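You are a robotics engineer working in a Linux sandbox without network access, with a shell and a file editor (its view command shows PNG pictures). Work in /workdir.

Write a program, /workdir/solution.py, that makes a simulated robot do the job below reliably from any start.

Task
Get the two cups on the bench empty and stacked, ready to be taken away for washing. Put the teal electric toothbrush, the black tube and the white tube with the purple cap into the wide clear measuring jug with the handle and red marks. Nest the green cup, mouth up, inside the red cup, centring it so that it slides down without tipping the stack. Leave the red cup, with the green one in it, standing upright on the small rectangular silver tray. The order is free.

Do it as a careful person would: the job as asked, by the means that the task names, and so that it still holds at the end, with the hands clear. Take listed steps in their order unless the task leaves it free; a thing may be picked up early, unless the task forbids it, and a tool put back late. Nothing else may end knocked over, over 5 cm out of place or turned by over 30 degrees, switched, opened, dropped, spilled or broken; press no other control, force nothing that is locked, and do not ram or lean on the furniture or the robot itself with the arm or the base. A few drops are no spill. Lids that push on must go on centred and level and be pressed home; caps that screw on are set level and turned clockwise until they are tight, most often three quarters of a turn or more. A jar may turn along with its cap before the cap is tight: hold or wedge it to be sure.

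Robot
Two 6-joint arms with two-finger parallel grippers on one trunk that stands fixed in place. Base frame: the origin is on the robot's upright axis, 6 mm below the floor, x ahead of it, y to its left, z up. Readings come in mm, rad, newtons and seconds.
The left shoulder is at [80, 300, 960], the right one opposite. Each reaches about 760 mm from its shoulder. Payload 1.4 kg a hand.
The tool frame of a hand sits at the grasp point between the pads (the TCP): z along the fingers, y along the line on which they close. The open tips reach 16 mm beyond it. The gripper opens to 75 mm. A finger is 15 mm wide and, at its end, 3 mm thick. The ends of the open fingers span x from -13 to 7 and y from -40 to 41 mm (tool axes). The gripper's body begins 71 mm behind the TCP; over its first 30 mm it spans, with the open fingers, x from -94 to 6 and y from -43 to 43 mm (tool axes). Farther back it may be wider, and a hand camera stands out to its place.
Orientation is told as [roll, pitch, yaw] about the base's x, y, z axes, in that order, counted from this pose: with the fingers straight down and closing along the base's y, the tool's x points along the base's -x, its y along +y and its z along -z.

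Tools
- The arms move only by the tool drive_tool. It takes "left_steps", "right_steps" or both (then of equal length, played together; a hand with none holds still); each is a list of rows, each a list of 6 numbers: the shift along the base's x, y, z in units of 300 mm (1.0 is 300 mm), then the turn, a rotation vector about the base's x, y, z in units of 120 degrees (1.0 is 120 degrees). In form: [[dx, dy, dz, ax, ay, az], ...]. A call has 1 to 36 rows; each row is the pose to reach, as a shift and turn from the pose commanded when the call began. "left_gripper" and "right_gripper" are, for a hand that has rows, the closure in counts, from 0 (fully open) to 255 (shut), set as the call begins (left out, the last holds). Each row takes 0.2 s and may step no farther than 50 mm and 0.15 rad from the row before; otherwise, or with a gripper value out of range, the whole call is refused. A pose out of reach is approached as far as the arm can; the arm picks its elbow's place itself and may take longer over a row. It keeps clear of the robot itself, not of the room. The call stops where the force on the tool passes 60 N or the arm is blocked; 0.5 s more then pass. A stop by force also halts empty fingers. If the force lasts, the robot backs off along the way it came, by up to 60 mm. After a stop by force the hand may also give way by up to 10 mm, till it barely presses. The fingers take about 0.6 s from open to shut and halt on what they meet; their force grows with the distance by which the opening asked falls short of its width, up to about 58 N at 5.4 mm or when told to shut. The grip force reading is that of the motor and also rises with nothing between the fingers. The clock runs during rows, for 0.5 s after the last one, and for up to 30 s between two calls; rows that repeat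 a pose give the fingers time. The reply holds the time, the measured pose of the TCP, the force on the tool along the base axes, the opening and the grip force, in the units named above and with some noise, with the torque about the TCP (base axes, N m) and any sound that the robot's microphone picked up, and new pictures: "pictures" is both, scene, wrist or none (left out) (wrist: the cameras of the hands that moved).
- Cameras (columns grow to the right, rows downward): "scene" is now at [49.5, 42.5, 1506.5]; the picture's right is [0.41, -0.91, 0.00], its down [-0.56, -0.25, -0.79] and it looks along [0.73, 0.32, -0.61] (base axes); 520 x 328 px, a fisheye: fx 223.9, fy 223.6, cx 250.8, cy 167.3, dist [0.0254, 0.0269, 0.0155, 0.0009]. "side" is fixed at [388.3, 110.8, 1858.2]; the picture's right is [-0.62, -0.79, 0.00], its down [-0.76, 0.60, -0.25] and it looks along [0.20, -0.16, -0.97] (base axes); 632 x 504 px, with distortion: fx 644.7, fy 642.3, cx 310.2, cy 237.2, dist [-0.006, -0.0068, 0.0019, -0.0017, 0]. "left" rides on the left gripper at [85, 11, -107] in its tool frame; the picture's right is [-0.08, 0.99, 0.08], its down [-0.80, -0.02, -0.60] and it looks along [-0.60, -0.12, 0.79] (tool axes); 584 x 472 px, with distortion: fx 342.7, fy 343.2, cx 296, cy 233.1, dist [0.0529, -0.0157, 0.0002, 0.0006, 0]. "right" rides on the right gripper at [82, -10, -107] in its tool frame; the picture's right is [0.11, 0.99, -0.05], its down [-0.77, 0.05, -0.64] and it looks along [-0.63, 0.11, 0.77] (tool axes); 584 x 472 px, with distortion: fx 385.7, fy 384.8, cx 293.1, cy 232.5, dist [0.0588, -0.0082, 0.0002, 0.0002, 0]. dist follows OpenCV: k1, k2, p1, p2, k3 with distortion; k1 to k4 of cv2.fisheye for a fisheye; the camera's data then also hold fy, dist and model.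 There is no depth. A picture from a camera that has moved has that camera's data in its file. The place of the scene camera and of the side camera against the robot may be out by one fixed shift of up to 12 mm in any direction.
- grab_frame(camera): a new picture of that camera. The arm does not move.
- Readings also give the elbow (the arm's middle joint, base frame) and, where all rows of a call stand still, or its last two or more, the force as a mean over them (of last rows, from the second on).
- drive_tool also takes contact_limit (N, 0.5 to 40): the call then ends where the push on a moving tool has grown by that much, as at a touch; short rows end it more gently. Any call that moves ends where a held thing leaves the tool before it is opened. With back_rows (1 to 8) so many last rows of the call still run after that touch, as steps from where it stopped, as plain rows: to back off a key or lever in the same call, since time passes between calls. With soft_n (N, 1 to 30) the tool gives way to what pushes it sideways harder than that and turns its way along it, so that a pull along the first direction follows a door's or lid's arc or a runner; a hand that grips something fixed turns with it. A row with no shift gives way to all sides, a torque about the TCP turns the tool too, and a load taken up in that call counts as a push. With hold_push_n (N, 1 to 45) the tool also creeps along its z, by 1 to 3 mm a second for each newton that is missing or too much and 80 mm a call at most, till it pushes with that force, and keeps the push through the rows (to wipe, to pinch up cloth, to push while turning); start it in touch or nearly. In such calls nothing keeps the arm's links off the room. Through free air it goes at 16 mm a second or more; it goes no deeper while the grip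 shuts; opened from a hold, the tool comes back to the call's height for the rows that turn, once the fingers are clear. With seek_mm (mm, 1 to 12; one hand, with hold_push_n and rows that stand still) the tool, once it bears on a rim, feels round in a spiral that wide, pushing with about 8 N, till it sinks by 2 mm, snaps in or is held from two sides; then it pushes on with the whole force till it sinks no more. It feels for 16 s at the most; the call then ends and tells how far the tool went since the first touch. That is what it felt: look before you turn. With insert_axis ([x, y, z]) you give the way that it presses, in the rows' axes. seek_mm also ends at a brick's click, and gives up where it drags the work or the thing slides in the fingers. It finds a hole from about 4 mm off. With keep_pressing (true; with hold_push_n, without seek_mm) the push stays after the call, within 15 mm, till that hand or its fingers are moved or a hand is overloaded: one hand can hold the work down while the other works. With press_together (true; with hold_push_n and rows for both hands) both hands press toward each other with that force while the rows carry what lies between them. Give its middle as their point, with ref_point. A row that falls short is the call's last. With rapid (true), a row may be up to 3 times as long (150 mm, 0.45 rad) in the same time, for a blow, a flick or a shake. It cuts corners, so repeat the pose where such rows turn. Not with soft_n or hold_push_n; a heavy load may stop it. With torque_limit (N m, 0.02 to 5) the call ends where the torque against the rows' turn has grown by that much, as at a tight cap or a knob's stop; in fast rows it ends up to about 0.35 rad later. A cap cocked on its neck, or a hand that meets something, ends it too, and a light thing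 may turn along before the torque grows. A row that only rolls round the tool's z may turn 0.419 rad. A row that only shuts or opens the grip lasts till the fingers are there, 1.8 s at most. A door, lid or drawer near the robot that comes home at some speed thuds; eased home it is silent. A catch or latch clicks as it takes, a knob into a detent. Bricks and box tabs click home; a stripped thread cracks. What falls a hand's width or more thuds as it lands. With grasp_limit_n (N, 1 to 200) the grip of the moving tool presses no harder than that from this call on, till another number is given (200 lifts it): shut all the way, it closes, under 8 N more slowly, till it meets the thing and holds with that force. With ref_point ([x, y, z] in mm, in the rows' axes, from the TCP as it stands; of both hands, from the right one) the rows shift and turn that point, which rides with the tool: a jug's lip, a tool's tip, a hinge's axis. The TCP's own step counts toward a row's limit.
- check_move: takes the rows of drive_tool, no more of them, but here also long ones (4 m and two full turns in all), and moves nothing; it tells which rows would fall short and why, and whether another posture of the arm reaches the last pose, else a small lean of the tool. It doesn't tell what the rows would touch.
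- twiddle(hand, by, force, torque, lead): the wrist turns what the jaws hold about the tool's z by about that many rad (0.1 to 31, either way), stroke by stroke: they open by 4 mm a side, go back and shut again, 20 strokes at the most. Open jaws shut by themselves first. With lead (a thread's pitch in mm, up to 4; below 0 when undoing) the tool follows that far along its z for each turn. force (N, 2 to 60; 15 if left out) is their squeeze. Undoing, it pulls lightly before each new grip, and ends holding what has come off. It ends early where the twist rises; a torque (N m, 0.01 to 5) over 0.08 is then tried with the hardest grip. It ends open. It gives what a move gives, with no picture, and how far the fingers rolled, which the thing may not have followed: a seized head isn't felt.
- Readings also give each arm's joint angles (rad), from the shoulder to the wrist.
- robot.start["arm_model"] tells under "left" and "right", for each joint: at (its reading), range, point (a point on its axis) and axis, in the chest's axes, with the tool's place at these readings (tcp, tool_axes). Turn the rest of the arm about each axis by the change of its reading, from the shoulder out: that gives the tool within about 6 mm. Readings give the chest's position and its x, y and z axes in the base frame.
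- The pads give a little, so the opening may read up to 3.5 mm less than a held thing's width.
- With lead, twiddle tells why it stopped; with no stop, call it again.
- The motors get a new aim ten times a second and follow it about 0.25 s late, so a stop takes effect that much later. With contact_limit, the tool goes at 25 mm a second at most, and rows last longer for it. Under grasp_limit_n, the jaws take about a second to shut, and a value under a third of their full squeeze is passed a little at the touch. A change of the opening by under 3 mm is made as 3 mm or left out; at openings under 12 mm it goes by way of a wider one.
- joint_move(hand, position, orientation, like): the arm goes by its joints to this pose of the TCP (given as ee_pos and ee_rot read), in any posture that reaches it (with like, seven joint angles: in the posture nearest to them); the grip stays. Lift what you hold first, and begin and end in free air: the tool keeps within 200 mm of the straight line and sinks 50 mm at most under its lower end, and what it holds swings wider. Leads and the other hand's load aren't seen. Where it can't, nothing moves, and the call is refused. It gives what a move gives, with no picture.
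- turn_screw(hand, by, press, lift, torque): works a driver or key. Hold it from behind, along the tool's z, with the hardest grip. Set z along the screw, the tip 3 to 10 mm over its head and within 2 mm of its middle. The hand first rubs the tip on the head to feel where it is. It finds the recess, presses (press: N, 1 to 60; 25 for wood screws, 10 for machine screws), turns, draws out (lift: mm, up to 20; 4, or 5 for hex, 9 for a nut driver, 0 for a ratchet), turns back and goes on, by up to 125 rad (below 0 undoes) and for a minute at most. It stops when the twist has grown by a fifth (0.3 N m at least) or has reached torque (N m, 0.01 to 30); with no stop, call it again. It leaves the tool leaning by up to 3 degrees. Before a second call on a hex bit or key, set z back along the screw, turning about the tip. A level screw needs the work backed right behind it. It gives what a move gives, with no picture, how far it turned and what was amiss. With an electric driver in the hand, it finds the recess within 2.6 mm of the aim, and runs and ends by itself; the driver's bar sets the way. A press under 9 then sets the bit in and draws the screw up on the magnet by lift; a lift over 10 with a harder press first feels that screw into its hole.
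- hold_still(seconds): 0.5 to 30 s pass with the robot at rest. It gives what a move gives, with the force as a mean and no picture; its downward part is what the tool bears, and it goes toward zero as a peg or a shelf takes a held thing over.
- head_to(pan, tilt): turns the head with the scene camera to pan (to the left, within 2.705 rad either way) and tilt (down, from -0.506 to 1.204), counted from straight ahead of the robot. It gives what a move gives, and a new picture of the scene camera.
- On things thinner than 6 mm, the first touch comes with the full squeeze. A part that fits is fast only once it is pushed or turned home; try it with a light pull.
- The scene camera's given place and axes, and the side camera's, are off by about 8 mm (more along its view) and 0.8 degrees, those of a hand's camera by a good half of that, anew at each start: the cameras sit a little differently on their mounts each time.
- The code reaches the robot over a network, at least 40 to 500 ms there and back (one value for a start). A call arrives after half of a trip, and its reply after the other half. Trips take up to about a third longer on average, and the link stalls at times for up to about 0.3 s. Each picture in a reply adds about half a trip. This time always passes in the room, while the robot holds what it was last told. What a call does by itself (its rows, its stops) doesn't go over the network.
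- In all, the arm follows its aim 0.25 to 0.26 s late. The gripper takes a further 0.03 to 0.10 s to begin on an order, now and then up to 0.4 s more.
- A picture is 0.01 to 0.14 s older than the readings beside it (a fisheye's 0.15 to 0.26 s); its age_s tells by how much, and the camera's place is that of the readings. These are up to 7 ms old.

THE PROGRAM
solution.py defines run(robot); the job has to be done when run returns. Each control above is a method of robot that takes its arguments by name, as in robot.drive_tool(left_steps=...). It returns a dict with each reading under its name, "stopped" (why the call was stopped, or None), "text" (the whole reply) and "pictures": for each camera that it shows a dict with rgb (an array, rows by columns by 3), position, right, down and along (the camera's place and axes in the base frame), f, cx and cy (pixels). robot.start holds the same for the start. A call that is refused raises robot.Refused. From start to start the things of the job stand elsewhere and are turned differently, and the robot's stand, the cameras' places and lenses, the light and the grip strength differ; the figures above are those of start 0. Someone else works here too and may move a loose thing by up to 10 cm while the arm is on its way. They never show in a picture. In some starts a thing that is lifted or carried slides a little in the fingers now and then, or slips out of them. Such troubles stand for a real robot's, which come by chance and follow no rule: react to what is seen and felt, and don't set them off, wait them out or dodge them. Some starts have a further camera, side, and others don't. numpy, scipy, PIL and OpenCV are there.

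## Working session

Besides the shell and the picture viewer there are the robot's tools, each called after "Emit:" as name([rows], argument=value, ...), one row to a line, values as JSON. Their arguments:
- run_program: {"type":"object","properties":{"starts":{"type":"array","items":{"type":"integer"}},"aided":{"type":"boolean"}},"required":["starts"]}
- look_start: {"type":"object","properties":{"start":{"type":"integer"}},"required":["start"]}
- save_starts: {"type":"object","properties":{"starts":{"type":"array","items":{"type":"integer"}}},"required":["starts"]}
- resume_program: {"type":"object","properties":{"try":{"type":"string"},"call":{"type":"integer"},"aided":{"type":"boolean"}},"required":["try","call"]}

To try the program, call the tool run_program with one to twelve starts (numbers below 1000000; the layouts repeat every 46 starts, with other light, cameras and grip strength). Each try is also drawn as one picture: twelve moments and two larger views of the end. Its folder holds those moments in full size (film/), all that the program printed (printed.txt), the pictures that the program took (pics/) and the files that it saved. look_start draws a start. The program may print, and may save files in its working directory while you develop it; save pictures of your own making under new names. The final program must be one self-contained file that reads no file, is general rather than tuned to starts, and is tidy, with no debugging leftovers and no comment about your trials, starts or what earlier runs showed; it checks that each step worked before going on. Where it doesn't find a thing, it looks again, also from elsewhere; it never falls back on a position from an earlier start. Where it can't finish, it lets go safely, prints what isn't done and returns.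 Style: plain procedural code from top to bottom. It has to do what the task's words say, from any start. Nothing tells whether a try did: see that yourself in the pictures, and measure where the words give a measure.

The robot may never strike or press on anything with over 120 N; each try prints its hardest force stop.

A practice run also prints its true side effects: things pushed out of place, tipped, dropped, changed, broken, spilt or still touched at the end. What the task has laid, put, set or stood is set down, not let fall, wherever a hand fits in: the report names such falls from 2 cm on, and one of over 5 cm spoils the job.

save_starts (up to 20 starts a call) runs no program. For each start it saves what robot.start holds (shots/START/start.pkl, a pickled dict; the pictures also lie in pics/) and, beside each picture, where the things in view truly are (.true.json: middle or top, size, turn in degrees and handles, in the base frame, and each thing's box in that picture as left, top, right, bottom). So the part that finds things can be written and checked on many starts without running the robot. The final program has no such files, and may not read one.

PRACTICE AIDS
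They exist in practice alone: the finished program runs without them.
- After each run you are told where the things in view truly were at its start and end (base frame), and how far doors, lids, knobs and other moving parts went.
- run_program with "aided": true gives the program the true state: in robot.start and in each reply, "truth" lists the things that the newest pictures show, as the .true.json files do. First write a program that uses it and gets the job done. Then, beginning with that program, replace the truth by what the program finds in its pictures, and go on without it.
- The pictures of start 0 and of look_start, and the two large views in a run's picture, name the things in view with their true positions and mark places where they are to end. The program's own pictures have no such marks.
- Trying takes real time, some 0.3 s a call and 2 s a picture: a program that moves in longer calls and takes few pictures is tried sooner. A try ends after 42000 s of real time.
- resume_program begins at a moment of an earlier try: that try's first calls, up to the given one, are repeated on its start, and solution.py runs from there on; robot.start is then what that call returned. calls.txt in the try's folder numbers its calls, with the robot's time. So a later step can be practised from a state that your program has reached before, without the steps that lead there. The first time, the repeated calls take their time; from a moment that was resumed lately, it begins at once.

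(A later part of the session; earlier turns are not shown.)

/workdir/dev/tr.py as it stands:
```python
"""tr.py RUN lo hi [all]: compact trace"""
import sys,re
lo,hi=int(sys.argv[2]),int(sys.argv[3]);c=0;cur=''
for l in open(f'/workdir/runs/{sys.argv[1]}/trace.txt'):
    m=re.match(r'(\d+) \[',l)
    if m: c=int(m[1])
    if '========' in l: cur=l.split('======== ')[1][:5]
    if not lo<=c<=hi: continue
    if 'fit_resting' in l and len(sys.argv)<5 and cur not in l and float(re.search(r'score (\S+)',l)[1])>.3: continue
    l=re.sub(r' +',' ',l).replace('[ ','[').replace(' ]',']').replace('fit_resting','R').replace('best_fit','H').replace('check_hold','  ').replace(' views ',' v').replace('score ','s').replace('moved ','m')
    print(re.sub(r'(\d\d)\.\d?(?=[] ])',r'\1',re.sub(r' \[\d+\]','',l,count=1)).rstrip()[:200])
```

```bash
cd /workdir && cat parts/5_plan.py
```

```text
# ---------------------------------------------------------------- planning

def skin(corners, spacing):
    """Points all over a piece that has eight corners."""
    grid = corners.reshape(2, 2, 2, 3)
    for axis in range(3):
        low, high = np.moveaxis(grid, axis, 0)
        grid = np.linspace(low, high, 1 + max(round(norm(high - low).max() / spacing), 1), axis=axis)
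    outside = np.ones(grid.shape[:3], bool)
    outside[1:-1, 1:-1, 1:-1] = False
    return grid[outside]


def hand_balls(gap):
    """The hand as small balls: their centres in the tool frame, and their radii."""
    skins = [skin(piece, spacing) for piece, spacing in zip(hand_pieces(gap), [4, 4, 9, 9] + [16] * 6)]
    return np.concatenate(skins), np.repeat([0, 0, 2, 2] + [8] * 6, [len(points) for points in skins])


def arm_balls(hand, joints):
    """Centres of the large balls that cover an arm from the hand up."""
    points, tool = chain(hand, true_joints(hand, joints))
    on_hand = np.array([[-10, 0, -20], [-60, 0, -70], [60, 0, -110], [0, 0, -80], [-48, 0, -130]])
    links = [np.linspace(points[..., k + 1, :], points[..., k, :], count, False, axis=-2)
             for k, count in ((2, 2), (1, 5), (0, 4))]
    return np.concatenate([apply(tool, on_hand)] + links, -2)


def clearance(points, radii, names):
    """The least gap between a set of balls and the bench or the named things; it may be one of many sets."""
    gaps = np.minimum(points[..., 2] - room["bench"], radii + FAR)
    for name in names:
        offsets = points - on_axis(poses[name], height(name) / 2)
        near = np.einsum("...i,...i", offsets, offsets) < (90 + FAR + radii) ** 2
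        gaps[near] = np.minimum(gaps[near], gap_to(name, poses[name], points[near]))
    return (gaps - radii).min(-1)


def others(name):
    return [other for other in poses if other != name]


def arm_clearance(hand, joints, other_joints):
    """For each posture of an arm, its least gap with its load to the things and to the other arm's postures."""
    arm = arms[hand]
    points, radii = hand_balls(arm["gap"])
    if arm["held"]:
        load = np.concatenate([ring(arm["held"], z, 16) for z in np.linspace(0, height(arm["held"]), 12)])
        points, radii = np.r_[points, apply(np.linalg.inv(arm["hold"]), load)], np.r_[radii, np.zeros(len(load))]
    balls = arm_balls(hand, joints)
    other_balls = arm_balls(OTHER[hand], other_joints).reshape(-1, 3)
    return np.min([clearance(apply(tool_at(hand, joints), points), radii, others(arm["held"])),
                   clearance(balls[:, 5:], ARM_RADIUS, others(arm["held"])),
                   KDTree(other_balls).query(balls)[0].min(1) - 2 * ARM_RADIUS - ARMS_APART,
                   norm(balls[..., :2]).min(1) - ARM_RADIUS - TRUNK_RADIUS], 0)


def joint_line(start, end, step):
    return np.linspace(start, end, 2 + int(norm((end - start) * JOINT_LEVER) / step))


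def waypoints(hand, goal):
    """The present posture, the goal and detours between them; and the cost of going from each to each.

    With a load, a way costs more the farther the load could fall.
    """
    arm = arms[hand]
    line = forward(hand, np.linspace(arm["joints"], goal, 9))
    lines = [shift(up * UP) @ line[::2] for up in (0, 40, 90, 150, 220)]
    if arm["held"]:
        levels = lowest(arm["held"], line @ np.linalg.inv(arm["hold"]))[:, None]
        lines += [shift((level - levels) * UP) @ line for level in levels[[0, -1]]]
    line = np.concatenate(lines)
    inward = unit(([60, 300 * HANDS[hand], 0] - line[:, :3, 3]) * [1, 1, 0])
    detours = inverse(hand, np.array([shift(back * inward) @ line for back in (-40, 0, 50, 110, 190)]))
    nodes = np.r_[[arm["joints"], goal], detours[joint_room(detours) > 0.04]]
    lengths = norm((nodes[:, None] - nodes) * JOINT_LEVER)
    if arm["held"]:
        loads = tool_at(hand, nodes) @ np.linalg.inv(arm["hold"])
        falls = lowest(arm["held"], loads) - room["bench"] * (loads[:, 0, 3] > room["front"])
        risks = ramp(falls, 35, 90) + 3 * ramp(falls, 90, 600)
        lengths *= 1 + 3 * (risks[:, None] + risks)
    return nodes, 60 + lengths


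def route(hand, goal):
    """Postures through which the arm gets to the goal with room to spare, or None.

    Only the legs of the best way so far are checked. Unchecked ones count for more each time, so that the search ends.
    """
    nodes, costs = waypoints(hand, goal)
    other_joints = arms[OTHER[hand]]["joints"]
    gaps = arm_clearance(hand, nodes, other_joints)
    least = min(gaps[0] - 2, 0)
    blocked = 1 + np.flatnonzero(gaps[1:] < 0)
    costs[blocked] = costs[:, blocked] = np.inf
    checked = np.zeros(costs.shape, bool)
    for doubt in 1.01 ** np.arange(1000):
        totals, following = dijkstra(np.where(checked, costs, doubt * costs), indices=1, return_predecessors=True)
        if np.isinf(totals[0]):
            break
        path = [0]
        while path[-1] != 1:
            path.append(following[path[-1]])
        legs = [leg for leg in zip(path, path[1:]) if not checked[leg]]
        if not legs:
            return nodes[path[1:]]
        for i, j in legs:
            gaps = arm_clearance(hand, joint_line(nodes[i], nodes[j], 15)[1:], other_joints)
            risk = (400 * ramp(gaps, 35, 0) ** 3 + 1500 * ramp(gaps, 14, 0) ** 2).sum()
            costs[i, j] = costs[j, i] = costs[i, j] + risk if gaps.min() >= (least if i == 0 else 0) else np.inf
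            checked[i, j] = checked[j, i] = True
    return None


def viewpoints(hand, name, pose, other_joints, eyes):
    """Postures, one after another, from which an arm sees a thing at this pose well, and not as these eyes do."""
    points = on_axis(pose, np.array([0.15, 0.5, 1]) * height(name))
    point = points[1]
    heading, pitch, roll, reach = np.array(list(itertools.product(
        range(-120, 121, 10), range(35, 80, 10), range(0, 360, 30), (290, 340, 400, 470, 550, 640, 740)))).T
    cameras = shift(point) @ pointing(heading, pitch, roll) @ shift(-reach[:, None] * UP) @ turn("x", -PAST_FINGERS)
    joints = joints_for(hand, cameras @ np.linalg.inv(arms[hand]["mount"]), 1)
    balls = arm_balls(hand, joints)[:, :7]
    usable = (joint_room(joints) > 0.08) & (balls[..., 2].min(1) > room["bench"] + 170)
    usable &= (np.abs(balls[..., 1]).max(1) < 520) & (balls[..., 0].min(1) > 180) & (reach > 2 * height(name) - 50)
    joints, places = joints[usable], cameras[usable, :3, 3]
    sight = np.linspace(points[:, None], places, 20, axis=2)
    past_arm = KDTree(arm_balls(OTHER[hand], other_joints[-1])[1:]).query(sight)[0].min(2) - ARM_RADIUS
    past_things = clearance(sight[:, :, 1:], 0, set(poses) - {name, container_at(name, pose), *CLEAR})
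    costs = 100 * ramp(arm_clearance(hand, joints, other_joints), 35, 0)
    costs += 1.5 * (ramp(past_things, 20, 0) + ramp(past_arm, 20, -10)).mean(0)

    def knowledge(eye):
        ray = unit(eye - point)
        return (np.eye(3) - ray[..., None] * ray[..., None, :]) / (300 ** 2 + norm(eye - point)[..., None, None] ** 2)

    known = sum((knowledge(eye) for eye in eyes), np.eye(3) / 2000 ** 2)
    for _ in range(min(len(joints), 6)):
        doubt = np.trace(np.linalg.inv(known + knowledge(places)), axis1=1, axis2=2)
        best = np.argmin(costs + np.log(doubt) + 0.05 * norm(joints - arms[hand]["joints"]))
        yield joints[best]
        known += knowledge(places[best])
        costs += ramp(norm(unit(places - point) - unit(places[best] - point)), 0.6, 0.1)


def holds(name):
    """Ways to hold a thing: the tool's pose in its frame, the width between the fingers, and a cost."""
    found = []
    for pitch in range(30, 76 if name in CUPS else 101, 5):
        sine, cosine = np.sin(np.radians(pitch)), np.cos(np.radians(pitch))
        if name in CUPS:
            # The inner finger spans a chord of the rim; the outer one meets the wall at the chord's middle.
            radius = half_axes(name, height(name))[0]
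            taper = (radius - SECTIONS[name][1][1]) / height(name)
            depth = min(PINCH_DEPTH[name], 40 * cosine / sine)
            chord = 10 * cosine + depth * sine / cosine
            width = WALL[name] + chord ** 2 / (8 * radius)
            ahead, z = chord / 2 - 16 * sine - 6 * cosine, height(name) - depth + 4 * sine + 16 * cosine
            found += [(shift([ahead, side * (radius - width / 2), z]) @ turn("x", -side * taper) @ pointing(0, pitch),
                       width, (max(pitch - 50, 0) / 12) ** 2) for side in (1, -1)]
        else:
            for z, heading, cost in GRIPS[name]:
                if name == BRUSH and (BRUSH_HEAD - z) * (sine - cosine) < 22:
                    cost += 5  # the fingers would touch its head
                tips = z - 16 * max(cosine, 0) - 4 * sine
                width = 2 * (half_axes(name, z)[0] if heading else half_axes(name, tips)[1])
                found.append((shift(z * UP) @ pointing(heading, pitch) @ shift(BITE[name] * UP), width, cost))
    return found


def spins(name):
    """Turns about its axis that leave a thing (nearly) alike, each with a cost."""
    if name in TUBES:
        angles = np.array([0, -8, 8, -16, 16, -26, 26])
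        return turn("z", np.radians(np.r_[angles, angles + 180])), np.tile(angles / 10, 2) ** 2
    return turn("z", np.radians(np.arange(0, 360, 8))), np.zeros(45)


def opening(width, spare):
    return min(width + spare, FULL_GAP)


def standoff(name, tool, share=1.0):
    """The tool's pose back along its straight approach to a thing; it comes down well over a cup's near rim."""
    return shift(20 * share * (name in CUPS) * UP) @ tool @ shift(-60 * share * UP)


def container_at(name, pose):
    """The cup, jug or tray in which the lower end of a thing with this pose is, or None."""
    low = on_axis(pose, [0 if pose[2, 2] > 0 else height(name)])
    for other in CONTAINERS[CONTAINERS.index(name) + 1 if name in CONTAINERS else 0:]:
        if other in poses:
            x, y, z = apply(np.linalg.inv(poses[other]), low)[0]
            length, width = half_axes(other, height(other))
            within = max(abs(x) / length, abs(y) / width) if other == TRAY else np.hypot(x, y) / width
            if within < 1 and -15 < z < height(other):
                return other
    return None


def lifted(hand, name, pose):
    """A thing's pose, or each of several like ones, raised clear of what it stands in or on."""
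    first = pose.reshape(-1, 4, 4)[0]
    container = container_at(name, first)
    level = poses[container][2, 3] + height(container) + OVER_RIM[name] if container else room["bench"] + 30
    place = shift(pose[..., :3, 3])
    raised = shift(pose[..., :3, 3] * [1, 1, 0] + (level + first[2, 3] - lowest(name, first)) * UP)
    if name == WHITE and container == JUG:
        # The hand must be steep to reach into the jug, but flatter to reach above it: so the tube goes in aslant.
        outward = turn("z", np.arctan2(first[1, 3] - 300 * HANDS[hand], first[0, 3]))
        raised = raised @ outward @ turn("y", -0.3) @ outward.T
    return raised @ np.linalg.inv(place) @ pose


def tightness(gaps):
    return np.where(gaps > 0.5, 12 / np.maximum(gaps, 0.5), np.inf)


def own_tightness(name, hold, width):
    """How narrowly the open hand passes the thing itself on its way to this hold, or to each of several."""
    points, radii = hand_balls(opening(width, GRASP_SPARE))
    ways = np.array([standoff(name, hold, share) for share in (0, 0.3, 0.6, 1)])
    return tightness((gap_to(name, np.eye(4), apply(ways, points)) - radii).min((0, -1)))


def access_costs(name, hand, hold, gap, places, thinning):
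    """How awkward it is to hold a thing at each of these poses, with the ways back and up; infinite if it can't be."""
    tools = places @ hold
    ways = np.array([tools, standoff(name, tools), lifted(hand, name, places) @ hold])
    spare = joint_room(joints_for(hand, ways, 1)).min(0)
    usable = spare > 0.015
    costs = np.where(usable, 0.15 / np.maximum(spare, 0.015) + 10 * ramp(spare, 0.08, 0), np.inf)
    points, radii = (values[::thinning] for values in hand_balls(gap))
    ways = np.array([tools, (2 * tools + ways[1]) / 3, ways[1], (2 * tools + ways[2]) / 3])
    costs[usable] += tightness(clearance(apply(ways[:, usable], points), radii, others(name)).min(0))
    return costs


def best_access(name, hand, hold, gap, places, costs):
    """The least cost of holding a thing at any of these poses, with that pose's own cost, and its number."""
    bounds = costs + access_costs(name, hand, hold, gap, places, 11)
    best = (np.inf, 0)
    for some in np.array_split(np.argsort(bounds), 1 + len(bounds) // 12):
        if bounds[some[0]] < best[0] - 0.3:
            best = min(best, *zip(costs[some] + access_costs(name, hand, hold, gap, places[some], 1), some))
    return best


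def spots_in_jug(name):
    """Spots on the jug's floor for a thing, each with the least gap there once all that is to come is in too."""
    to_come = [name] + [other for other in CONTENTS if other != name and not is_done(other)]
    angles = np.radians(np.arange(0, 360, 12))
    spots = np.concatenate([shift(poses[JUG][:3, 3]) @ turn("z", angles) @ shift([0, reach, FLOOR[JUG]])
                            for reach in (16, 20, 24)])
    feet = spots[:, :3, 3]
    levels = np.arange(30, 220, 8)
    margins = 3 * (levels > 115)  # the edges up there stop a thing, while the slopes below only guide it
    free = clearance(feet[:, None] + levels[:, None] * UP, margins, set(poses) - set(to_come))
    choices = list(zip(np.ix_(*[range(len(feet))] * len(to_come)), [SECTIONS[other][1][1] for other in to_come]))
    gaps = [free[spot] - radius for spot, radius in choices]
    gaps += [norm(feet[a] - feet[b]) - r - s for (a, r), (b, s) in itertools.combinations(choices, 2)]
    return spots, np.min(np.broadcast_arrays(*gaps), 0).reshape(len(feet), -1).max(1)


def goals(name):
    """Poses at which a thing may be let go so that it ends where it belongs, each with a cost."""
    if name == RED:
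        along = np.arange(-24, 25, 8)
        spots, costs = poses[TRAY] @ shift(box(along, [0], [FLOOR[TRAY]])), (along / 22) ** 2
    elif name == GREEN:
        spots, costs = poses[RED] @ shift([FLOOR[RED] * UP]), np.zeros(1)
    else:
        spots, gaps = spots_in_jug(name)
        roomy = gaps > gaps.max() - 4
        spots, costs = spots[roomy], gaps.max() - gaps[roomy]
    falls = np.array(FALLS.get(name, [0]))[:, None, None]
    turns, turn_costs = spins(name)
    targets = shift(falls[..., None] * UP) @ spots[:, None] @ turns
    return targets.reshape(-1, 4, 4), ((falls / 9) ** 3 + costs[:, None] + 0.2 * turn_costs).ravel()


def is_done(name):
    seat = SEATS[name]
    if name not in poses or container_at(name, poses[name]) != seat:
        return False
    rise = poses[name][2, 3] - poses[seat][2, 3] - FLOOR[seat]
    return name in CONTENTS or tilt(poses[name]) < 6 and rise < SEATED[name]


def best_pick(name, hand, hold, width):
    """The cost of taking a thing with this hold, and the spin about its axis at which that goes best."""
    turns, costs = spins(name)
    costs = costs * max(width / 15, 1) + own_tightness(name, turns @ hold if name in TUBES else hold, width)
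    cost, best = best_access(name, hand, hold, opening(width, GRASP_SPARE), poses[name] @ turns, costs)
    return cost, turns[best]


def best_place(name, hand, hold, width, targets, costs):
    """The cost of setting down a thing so held, and the target at which that goes best."""
    cost, best = best_access(name, hand, hold, opening(width, RELEASE_SPARE), targets, costs)
    return cost, targets[best]


def free_spots(name):
    """Spots on the bench, amid the things but well away from each, that are near to both arms."""
    spots = box(np.arange(*SEARCH_AREA[:2], 25), np.arange(*SEARCH_AREA[2:], 25), [room["bench"]])
    rims = spots[:, None] + ring(name, 0, 8)
    usable = (Delaunay(room["feet"]).find_simplex(rims[..., :2]) >= 0).all(1)
    for other in others(name):
        column = spots[:, None] + np.arange(5, 200, 15)[:, None] * UP
        usable &= gap_to(other, poses[other], column).min(1) > half_axes(name, 0)[0] + 25
    spots = spots[usable]
    return spots[np.argsort(np.hypot(spots[:, 0] - 60, np.abs(spots[:, 1]) + 300))[:24]]


def stops_at(name, spots):
    """Poses in which a thing may be stood at these spots, each with a cost."""
    turns, costs = spins(name)
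    return (spots[:, None] @ turns).reshape(-1, 4, 4), np.tile(costs, len(spots))


def plan_move(name):
    """The best way to bring a thing to its place, or else to a stop from which it can be brought there."""
    targets = goals(name)
    options = [(hand, hold, width) for hand in HANDS for hold, width, _ in holds(name)]
    hold_costs = np.array([cost for _ in HANDS for _, _, cost in holds(name)])
    picks = np.array([best_pick(name, *option)[0] for option in options])
    places = np.array([best_place(name, *option, *targets)[0] for option in options])
    totals, stop = hold_costs + picks + places, None
    stops = (shift(free_spots(name)[:, None]) @ standing(name, 0)[::2]).reshape(-1, 4, 4)
    stops = stops[distance(stops, poses[name]) > 15]
    if len(stops) and totals.min() > picks.min() + places.min() + STOP_COST:
        turns, turn_costs = spins(name)
        onward = places + [own_tightness(name, hold, width) for _, hold, width in options]
        for thinning in (11, 1):  # roughly for all stops, then exactly for the better ones
            spun = stops[:, None] @ turns[turn_costs == 0]
            there = np.array([access_costs(name, hand, hold, opening(width, GRASP_SPARE), spun, thinning).min(1)
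                              for hand, hold, width in options]) + hold_costs[:, None]
            detours = picks[:, None] + there + STOP_COST + (there + onward[:, None]).min(0)
            stops = stops[np.argsort(detours.min(0))[:1 + len(stops) // 3]]
        if detours.min() < totals.min():
            totals, stop = detours.min(1), stops_at(name, stops[:1])
    hand, hold, width = options[totals.argmin()]
    return {"cost": totals.min(), "hand": hand, "hold": best_pick(name, hand, hold, width)[1] @ hold, "width": width,
            "stop": stop}
```

```bash
cd /workdir && sed -n 1,135p parts/1_head.py; ls runs | tail -20
```

```text
"""Put the toothbrush and both tubes into the jug, then stack the two cups on the tray.

The hand cameras first survey the bench. That calibrates both arms and locates the things, by fitting
their outlines to the pictures. Then one arm moves a thing at a time while the other arm watches.

Lengths are in mm. A pose is a 4 x 4 matrix in the base frame; a thing's origin is the middle of its foot.
"""
import itertools
from collections import Counter

import cv2
import numpy as np
from scipy.sparse.csgraph import dijkstra
from scipy.spatial import Delaunay, KDTree
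from scipy.spatial.transform import Rotation

# ---------------------------------------------------------------- the robot

HANDS = {"left": 1, "right": -1}
OTHER = {"left": "right", "right": "left"}
UPPER_ARM, FOREARM, WRIST_LINK, ELBOW_ZERO = 264.0, 252.3, 74.0, 0.24
WRIST_TO_TCP = np.array([44.0, 0.0, 166.4])
JOINT_LOW = np.array([-2.0, -1.5, 0.45, -1.535, -1.535, -2.055])
JOINT_HIGH = np.array([2.0, 2.0, 2.9, 1.535, 1.535, 2.055])
# How far the command has to lead each joint against friction, going back and going forth; and against a load.
LEAD = np.radians([[-0.18, -0.8, -0.5, -0.3, -0.28, -0.28], [0.2, 0.5, 0.4, 0.38, 0.3, 0.3]])
LOAD_LEAD = np.radians([0, -0.45, -0.35, -1.1, 0, 0])
BACKLASH = np.radians([0.14, 0.03, 0.01, 0.02, 0.045, 0.03])  # how far each link trails its motor
JOINT_LEVER = np.array([550, 500, 400, 300, 250, 250])  # how far the hand or its load goes per rad
MOST_CORRECTION = 0.15  # by which the robot's own calibration corrects any joint
# The usual errors of the six joints; then, each as a turn and a shift, of the camera's mount and the arm's base.
ERROR_SPREAD = np.array([0.015, 0.008, 0.008, 0.04, 0.035, 0.04, 0.005, 0.005, 0.006, 0.4, 0.3, 0.4,
                         0.0016, 0.001, 0, 0.5, 1, 1.4])
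LEAST_MATCHES, LEAST_MEETING = 12, 400  # features in a pair of pictures, and in a good calibration
PAST_FINGERS = 0.22  # how far off a hand camera's axis its view is clear of the fingers
EMPTY_GAP, FULL_GAP = 1.0, 75.0
ARM_RADIUS, TRUNK_RADIUS, ARMS_APART = 52.0, 130.0, 42.0

# Poses of the left hand (x, y, z, heading, pitch from straight down, roll); the right hand mirrors them.
RAISED = (310, 300, 990, 0, 0, 0)
HOME = (365, 290, 1085, -25, 25, 0)
SURVEY = [(320, 380, 1000, 10, 50, 50), (330, 450, 1040, -40, 55, -50), (490, 400, 1200, -35, 58, 68),
          (582, 370, 1137, -22, 45, 61), HOME, (430, 100, 1160, -80, 57, -85), (330, 20, 1000, -30, 55, -85),
          (310, 60, 1010, 25, 52, 0), (350, 80, 1050, 5, 22, 10), (390, 70, 1110, -15, 37, 85)]

# Convex pieces of a finger, as corners (x, z, thickness) in the tool frame.
FINGER = [[(4, 16, 3), (-6, 16, 3), (5, -5, 5), (-23, -5, 5)],
          [(5, -5, 5), (-23, -5, 5), (5, -54, 22), (-70, -54, 22)],
          [(5, -53, 24), (-92, -53, 24), (5, -67, 24), (-92, -67, 24)]]
# The two straight edges of an open finger that the hand's own camera sees against the room.
FINGER_EDGES = np.array([[(-9, 37.5, 12), (-34.2, 37.5, -25)], [(5, 46.7, -12), (5, 61.2, -48)]])

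# ---------------------------------------------------------------- the things

BRUSH, BLACK, WHITE = "toothbrush", "black tube", "white tube"
RED, GREEN, JUG, HANDLE, TRAY = "red cup", "green cup", "jug", "jug handle", "tray"
CONTENTS, TUBES, CUPS, CLEAR = (WHITE, BRUSH, BLACK), (WHITE, BLACK), (RED, GREEN), (JUG, HANDLE, TRAY)
CONTAINERS = (GREEN, RED, JUG, TRAY)
THINGS = (RED, GREEN, BLACK, BRUSH, WHITE, JUG, TRAY)
SEATS = {WHITE: JUG, BRUSH: JUG, BLACK: JUG, RED: TRAY, GREEN: RED}  # what goes where, in the order of the work
SURE = {RED: 0.25, GREEN: 0.21, BLACK: 0.25, BRUSH: 0.25, WHITE: 0.25, JUG: 0.33, TRAY: 0.38}  # least score of a fit
COLOURS = ["red", "green", "teal", "black", "white", "purple"]

# Cross-sections from the foot up: height, half length, half width, colour above that height.
SECTIONS = {
    GREEN: [(0, 28, 28, "green"), (2, 29, 29, "green"), (85, 34.3, 34.3, None)],
    RED: [(0, 34.5, 34.5, "red"), (2, 35.6, 35.6, "red"), (95, 38.4, 38.4, None)],
    BRUSH: [(0, 14.5, 14.5, "teal"), (108, 14.2, 14.2, "teal"), (134, 8.7, 8.7, "teal"), (141, 4, 4, "teal"),
            (193, 3.3, 3.3, "white"), (198, 6, 6, "white"), (207, 5, 5, None)],
    BLACK: [(0, 19, 19, "black"), (25, 20, 20, "black"), (80, 21.8, 16, "black"), (190, 28.6, 0.9, None)],
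    WHITE: [(0, 16, 16, "purple"), (17, 17, 17, "white"), (40, 18, 16.8, "white"), (70, 20.2, 13.4, "white"),
            (100, 22.5, 7.8, "white"), (126, 24.3, 1.5, None)],
    JUG: [(0, 49.3, 49.3, None), (145, 57, 57, None)],
    HANDLE: [(30, 5, 9, None), (120, 5, 9, None)],
    TRAY: [(0, 75, 43.5, None), (12.5, 73, 44, None)],
}
HANDLE_REACH, BRUSH_HEAD = 94.5, 193.0
WALL = {GREEN: 3.0, RED: 3.0, JUG: 5.0, TRAY: 3.0}
FLOOR = {GREEN: 5.0, RED: 5.0, JUG: 5.0, TRAY: 3.0}
CLUTTER = 0.27  # how much of a jug's walls chance edges may seem to show
SEARCH_AREA, CELL = (420, 820, -520, 460), 2.5
BENCH_HEIGHTS = range(780, 870, 10)

# Height, heading and cost of each grip. A tube's thin end would be crushed by its faces, so it is taken by its edges.
GRIPS = {WHITE: [(110, 90, 0), (117, 90, 1), (80, 0, 0), (100, 0, 1)],
         BLACK: [(155, 90, 0), (175, 90, 0.5), (135, 0, 0), (158, 0, 0.5)],
         BRUSH: [(153, 0, 0), (163, 0, 0), (178, 0, 0)]}
BITE = {WHITE: 0.0, BLACK: 4.0, BRUSH: 0.0}  # how far the TCP goes past the thing's axis
PINCH_DEPTH = {RED: 18.0, GREEN: 12.0}  # how far the fingers reach below a cup's rim
GRIP_FORCE = {WHITE: 15, BLACK: 20, BRUSH: 25, RED: 35, GREEN: 35}
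GRASP_SPARE, RELEASE_SPARE = 22.0, 9.0  # how much wider than the thing the fingers open
OVER_RIM = {WHITE: 20, BLACK: 20, BRUSH: 20, RED: 24, GREEN: 32}  # how high a thing is carried over a rim
FALLS = {WHITE: range(0, 31, 5), GREEN: range(12, 36, 2)}  # what may be left to slide where the fingers don't fit in
SEATED = {RED: 20.0, GREEN: 8.0}  # how far above its seat a cup may seem to be
STOP_COST = 4.0  # of setting a thing down on its way, to take it anew
PATIENCE = 10  # failed steps after which a thing is given up
FAR = 50  # gaps beyond this all count alike

UP = np.array([0.0, 0.0, 1.0])

arms = {}  # per hand: its readings, its commanded pose, its calibration and what it holds
poses = {}  # per thing: where it was last seen
unsure = set()  # the things that have to be sought anew
troubles = Counter()  # per thing: how often a step with it has failed
false_alarms = Counter()  # per thing: how often, since the last grasp, it was missed and then found in its place
room = {}  # the height of the bench, and how far it is known to extend


class Trouble(Exception):
    """A step did not work."""


# ---------------------------------------------------------------- poses

def shift(offset):
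    offset = np.asarray(offset, float)
    pose = np.tile(np.eye(4), offset.shape[:-1] + (1, 1))
    pose[..., :3, 3] = offset
    return pose


def turn(axis, angle):
    i, j = {"x": (1, 2), "y": (2, 0), "z": (0, 1)}[axis]
    pose = np.tile(np.eye(4), np.shape(angle) + (1, 1))
    pose[..., i, i] = pose[..., j, j] = np.cos(angle)
    pose[..., j, i] = np.sin(angle)
    pose[..., i, j] = -np.sin(angle)
    return pose


def apply(pose, points):
    return points @ np.swapaxes(pose[..., :3, :3], -1, -2) + pose[..., None, :3, 3]


def nudged(pose, step):
033_start46
033_start47
033_start48
033_start49
033_start50
033_start56
033_start58
034_start51
034_start52
034_start53
034_start54
034_start55
034_start57
034_start59
034_start60
034_start61
034_start62
034_start63
034_start64
035_start59
```

```bash
cd /workdir && cat parts/4_find.py; python3 dev/tr.py 034_start59 88 110 all | cut -c1-260
```

```text
# ---------------------------------------------------------------- finding things

def measure_outline(name, pose, view, depth_map, reach, swell=0.0):
    """Seek the true edge across each visible outline point, about reach mm either way.

    Gives the points, their normals, the mm to the edge, its weight, and the visible and the matching length.
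    """
    points, normals, tangents, colours = outline(name, pose, view["pose"][:3, 3])
    points = points + swell * normals
    (pixels, outward, along), depths = project(view, np.array([points, points + normals, points + tangents]))
    seen = in_sight(depth_map, pixels, depths[0])
    if seen.sum() < 6:
        return None
    outward, along, pixels, colours = (outward - pixels)[seen], (along - pixels)[seen], pixels[seen], colours[seen]
    pixel = 1 / np.median(norm(outward))
    reach = max(reach, 1.3 * pixel)
    offsets = np.linspace(-2.5, 2.5, 2 * int(3.5 * reach / pixel) + 1) * reach
    line = pixels[:, None] + offsets[:, None] * outward[:, None]
    strength = np.maximum(-(sample(view["edges"], line) * doubled(along)[:, None]).sum(-1), 0)
    if colours[0] >= 0:
        beside = 2.5 * unit(outward)[:, None]
        within, beyond = (sample(view["colours"], line + side * beside)[np.arange(len(line)), :, colours] / 255
                          for side in (-1, 1))
        strength *= np.sqrt((0.1 + 0.9 * within) * (1 - 0.7 * beyond))
    belief = strength ** 3 * np.exp(-0.5 * (offsets / reach) ** 2) + 1e-6
    offset = belief @ offsets / belief.sum(1)
    variance = belief @ offsets ** 2 / belief.sum(1) - offset ** 2
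    length = norm(along) * pixel
    weight = np.minimum(length / 6, 1) * ramp(belief.max(1), 0, 0.3) / (variance + pixel ** 2)
    on_edge = strength[:, np.abs(offsets) <= pixel].max(1)
    return points[seen], normals[seen], offset, weight, length.sum(), length @ on_edge


def fit(name, start, views, freedom, reach=6.0):
    """Fit a thing's outline to the views. Each row of freedom is a step that it may well have taken from the start.

    Each view may be off by a small shift of its own, and its blur may swell the thing. Gives the pose and a score.
    """
    views = [view for view in views if measure_outline(name, start, view, view["depth"], 0)]
    depth_maps = [cover(view, name) for view in views]
    count = len(freedom)
    state = np.zeros(count + 4 * len(views))
    for stage in (1, 0.8, 0.6, 0.45, 0.3, 0.2, 0.1, 0):
        pose = nudged(start, state[:count] @ freedom)
        matrix, vector, visible, matching = np.eye(len(state)), -state, 0, 0
        for k, (view, depth_map) in enumerate(zip(views, depth_maps)):
            own, away = slice(count + 4 * k, count + 4 * k + 4), distance(view["pose"], start)
            slack = np.array([0.3 + away / 400] * 3 + [0.15 + away / 500])
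            *own_shift, swell = slack * state[own]
            found = measure_outline(name, shift(own_shift) @ pose, view, depth_map, stage * reach, swell)
            if found:
                points, normals, offset, weight, length, matched = found
                slopes = np.zeros((len(points), len(state)))
                slopes[:, :count] = np.c_[np.cross(points - pose[:3, 3], normals), normals] @ freedom.T
                slopes[:, own] = slack * np.c_[normals, np.ones(len(points))]
                matrix += slopes.T * weight @ slopes
                vector += slopes.T * weight @ offset
                visible, matching = visible + length, matching + matched
        state += np.linalg.solve(matrix, vector)
    return nudged(start, state[:count] @ freedom), matching / (visible + 40)


def resting_freedom(name, slide, lean=0.0, rise=1.5):
    """The freedom of a thing that is not held, from mm and degrees."""
    return np.diag([*np.radians([lean, lean, 2 * slide * (name in (*TUBES, TRAY))]), slide, slide, rise])


def held_freedom(pose, tool):
    """The freedom of a thing between the fingers: above all, it may swing about their pads and slide down."""
    turns = np.r_[np.radians([[2], [8], [2]]) * tool[:3, :3].T, [0.08 * pose[:3, 2]]]
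    return np.r_[np.c_[turns, np.cross(turns, pose[:3, 3] - tool[:3, 3])], np.diag([0, 0, 0, 2, 2, 5])[3:]]


def slice_evidence(views, depth_maps, grid):
    """Over a level grid of points: the mean colour maps and the mean edge, turned into the grid's plane."""
    total, count = np.zeros(grid.shape[:2] + (len(COLOURS) + 2,), np.float32), np.ones(grid.shape[:2])
    for view, depth_map in zip(views, depth_maps):
        pixels, depth = project(view, grid)
        seen = in_sight(depth_map, pixels, depth)
        edge = sample(cv2.GaussianBlur(view["edges"], (0, 0), 1), pixels)[seen]
        angle = np.arctan2(edge[:, 1], edge[:, 0]) / 2
        normal = np.c_[np.cos(angle), np.sin(angle)]
        normal = np.stack([(np.gradient(pixels, axis=k)[seen] * normal).sum(1) for k in (0, 1)], -1)
        total[seen] += np.c_[sample(view["colours"], pixels)[seen] / 255, norm(edge)[:, None] * doubled(normal)]
        count += seen
    return total / np.float32(count[..., None])


def probes(name, attitude):
    """Points of a thing so turned, each with the evidence expected there: its colours, and edges on its top."""
    channels = np.eye(len(COLOURS) + 2)
    found = []
    if tilt(attitude) < 1 and name != BRUSH:
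        rim = apply(attitude, ring(name, height(name), 32))
        edges = -doubled((np.roll(rim, 1, 0) - np.roll(rim, -1, 0))[:, :2]) @ channels[-2:]
        found += list(zip(rim, edges / len(rim)))
    if name not in CLEAR:
        across = attitude[:3, 1]
        sides = [across, -across, np.cross(across, UP), np.cross(UP, across)][:4 if tilt(attitude) < 45 else 2]
        for z, side in itertools.product(np.array([0.07, 0.35, 0.6, 0.9]) * height(name), sides):
            colour, (length, width) = channels[colour_at(name, z)], half_axes(name, z)
            found.append((on_axis(attitude, z) + 0.7 * width * side, colour / 16))
            found.append((on_axis(attitude, z) + (length + 12) * side, -colour / 24))
    return found


def level_grid(area, z, border=0):
    """Points over an area at this height, with so many more round it."""
    xs, ys = (low + CELL * np.arange(-border, (high - low) // CELL + border) for low, high in (area[:2], area[2:]))
    return np.stack(np.meshgrid(xs, ys, [z], indexing="ij"), -1)[:, :, 0]


def probe_scores(name, views, attitudes, area):
    """For each attitude and each place in the area, how well the views bear out a thing's probes."""
    border = 90 if tilt(attitudes[0]) > 1 else 36
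    depth_maps = [cover(view, name) for view in views]
    slices = {}
    scores = np.zeros((len(attitudes), *level_grid(area, 0).shape[:2]), np.float32)
    for score, attitude in zip(scores, attitudes):
        for point, expected in probes(name, attitude):
            z = round(point[2])
            if z not in slices:
                slices[z] = np.moveaxis(slice_evidence(views, depth_maps, level_grid(area, z, border)), -1, 0).copy()
            i, j = border + np.int32(np.round(point[:2] / CELL))
            for k in np.flatnonzero(expected):
                score += expected[k] * slices[z][k, i:i + score.shape[0], j:j + score.shape[1]]
    return scores


def wall_scores(views, feet):
    """For a grid of places, how plainly the views show the two sides of a jug that stands there."""
    levels = np.linspace(8, height(JUG) - 10, 8)[:, None, None, None]
    total, count = np.zeros(feet.shape[:2]), 1.0 + len(views)
    for view, side in itertools.product(views, (1, -1)):
        across = side * unit(np.cross(feet - view["pose"][:3, 3], UP))
        pixels, depth = project(view, feet + levels * UP + half_axes(JUG, levels)[0] * across)
        seen = in_sight(cover(view, JUG), pixels, depth)
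        edges = np.array([sample(view["edges"], level) for level in pixels])
        total += (seen * np.maximum(-(edges * doubled(pixels[-1] - pixels[0])).sum(-1), 0)).sum(0)
        count = count + seen.sum(0)
    return total / count


def search(name, views, attitudes, area, count=4):
    """The likeliest poses of a thing in the area, with one of these attitudes (which include its height)."""
    places = level_grid(area, 0)
    if name == JUG:
        scores = np.array([wall_scores(views, places + attitude[:3, 3]) for attitude in attitudes]) - CLUTTER
    else:
        scores = probe_scores(name, views, attitudes, area)
    found = []
    for _ in range(count):
        k, i, j = np.unravel_index(scores.argmax(), scores.shape)
        found.append((scores[k, i, j], shift(places[i, j]) @ attitudes[k]))
        scores[:, max(i - 5, 0):i + 6, max(j - 5, 0):j + 6] = -1
    return [pose for score, pose in found if score >= 0.6 * found[0][0]]


def standing(name, z):
    """The attitudes in which a thing can stand at this height."""
    step = {TRAY: 4, BLACK: 15, WHITE: 15}.get(name, 180)
    return shift([0, 0, z]) @ turn("z", np.radians(np.arange(0, 180, step)))


def leaning(z):
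    """The attitudes in which a thing at this height can lean on a rim."""
    headings = turn("z", np.radians(np.arange(0, 360, 20)))
    return np.concatenate([shift(z * UP) @ headings @ turn("y", np.radians(lean)) for lean in (12, 22, 32)])


def lying(name):
    """The attitudes in which a thing can lie on the bench."""
    headings = turn("z", np.radians(np.arange(0, 360, 7.5)))
    return shift((room["bench"] + SECTIONS[name][1][1]) * UP) @ headings @ turn("y", np.pi / 2)


def best_fit(name, starts, views, freedom):
    return max((fit(name, start, views, freedom) for start in starts), key=lambda result: result[1], default=(None, 0))


def green_rise(views):
    """How far the green cup stands above its seat in the red one, or None unless views from above show it in there.

    Along upright lines through the cups' far walls, the green begins within the red cup's mouth and ends at its rim.
    """
    rises = np.arange(-9, 70)
    rim = apply(poses[RED], ring(GREEN, height(GREEN), 36) + FLOOR[RED] * UP)
    found = []
    for view in views:
        sight = unit(rim.mean(0) - view["pose"][:3, 3])
        pixels, depth = project(view, rim[np.argsort(rim @ sight)[-7:], None] + rises[:, None] * UP)
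        seen = in_sight(view["depth"], pixels, depth)[:, rises < 25].all(1) & (sight[2] < -0.2)
        for green in sample(view["colours"], pixels)[seen, :, colour_at(GREEN, 0)] > 100:
            end = np.cumsum(green - 0.8 * np.maximum.accumulate(green)).argmax()
            found.append(rises[end] if green[rises < 0].any() else np.inf)
    return max(np.median(found), 0) if found and np.isfinite(np.median(found)) else None


def green_sticks(views):
    """Whether the green cup has stuck short of its seat. Failing views from above, its wall shows over the red rim."""
    rise = green_rise(views)
    if rise is not None:
        return rise >= SEATED[GREEN]
    wall = apply(poses[RED], np.array([ring(GREEN, height(RED) + above, 36) for above in (3, 7)]))
    found = []
    for view in views:
        pixels, depth = project(view, wall[:, np.argsort(unit(wall[0] - view["pose"][:3, 3])[:, 2])[-9:]])
        green = sample(view["colours"], pixels)[..., colour_at(GREEN, 0)] > 100
        found += list(green.all(0)[in_sight(view["depth"], pixels, depth).all(0)])
    return sum(found) > 0.6 * len(found)


def find_handle(views):
    """The pose of the jug's handle: where, round the jug, its outline matches best."""
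    depth_maps = [cover(view, HANDLE) for view in views]

    def score(pose):
        found = [measure_outline(HANDLE, pose, view, depth_map, 0) for view, depth_map in zip(views, depth_maps)]
        return sum(one[5] for one in found if one) / (200 + sum(one[4] for one in found if one))

    return max(poses[JUG] @ turn("z", np.radians(np.arange(0, 360, 1.5))) @ shift([HANDLE_REACH, 0, 0]), key=score)


88 H white [583 -309 1044] tilt 14 err [-2.8 2. 3.5] ttilt 18 dyaw -6 s0.40 m4.4 v2
88    False gap 44 hold [0.1 -1.6 116] h-86 p46
88 R jug [587 -314 899] tilt 0.0 err [-3.8 2.1 3.2] ttilt 0 s0.48 m0.7 v2
91 H white [591 -311 994] tilt 10 err [-2. 1.6 4.5] ttilt 11 dyaw -1 s0.40 m1.8 v2
91    False gap 44 hold [0.1 -1.6 116] h-86 p46
91 R black [701 -124 923] tilt 0.0 err [-1.9 0.6 0.3] ttilt 0 dyaw -1 s0.47 m1.5 v2
91 R jug [585 -310 901] tilt 0.0 err [-5.9 6. 4.8] ttilt 0 s0.47 m4.4 v2
95 H white [603 -312 908] tilt 1.3 err [-1.6 1.2 5.1] ttilt 1 dyaw -1 s0.37 m3.2 v2
95    False gap 44 hold [0.1 -1.6 116] h-86 p46
95 R red c [696 -120 870] tilt 5.8 err [-7.4 4.1 -0.7] ttilt 0 s0.59 m3.8 v2
95 R jug [587 -313 895] tilt 0.0 err [-4. 2.9 -0.5] ttilt 0 s0.44 m3.5 v2
97 set_fingers right 54 -> 53 F 0.1
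101 R red c [701 -124 870] tilt 0.0 err [-2.2 0.7 -0.6] ttilt 0 s0.55 m2.4 v2
101 R black [701 -124 923] tilt 0.0 err [-1.9 0.6 0.5] ttilt 0 dyaw -1 s0.45 m1.4 v2
101 R white [605 -313 894] tilt 0.0 err [35 13 -60] ttilt 1 dyaw 1 s0.03 m1.4 v2
101 R jug [586 -314 899] tilt 0.0 err [-5. 2.4 3.2] ttilt 0 s0.42 m1.5 v2
```

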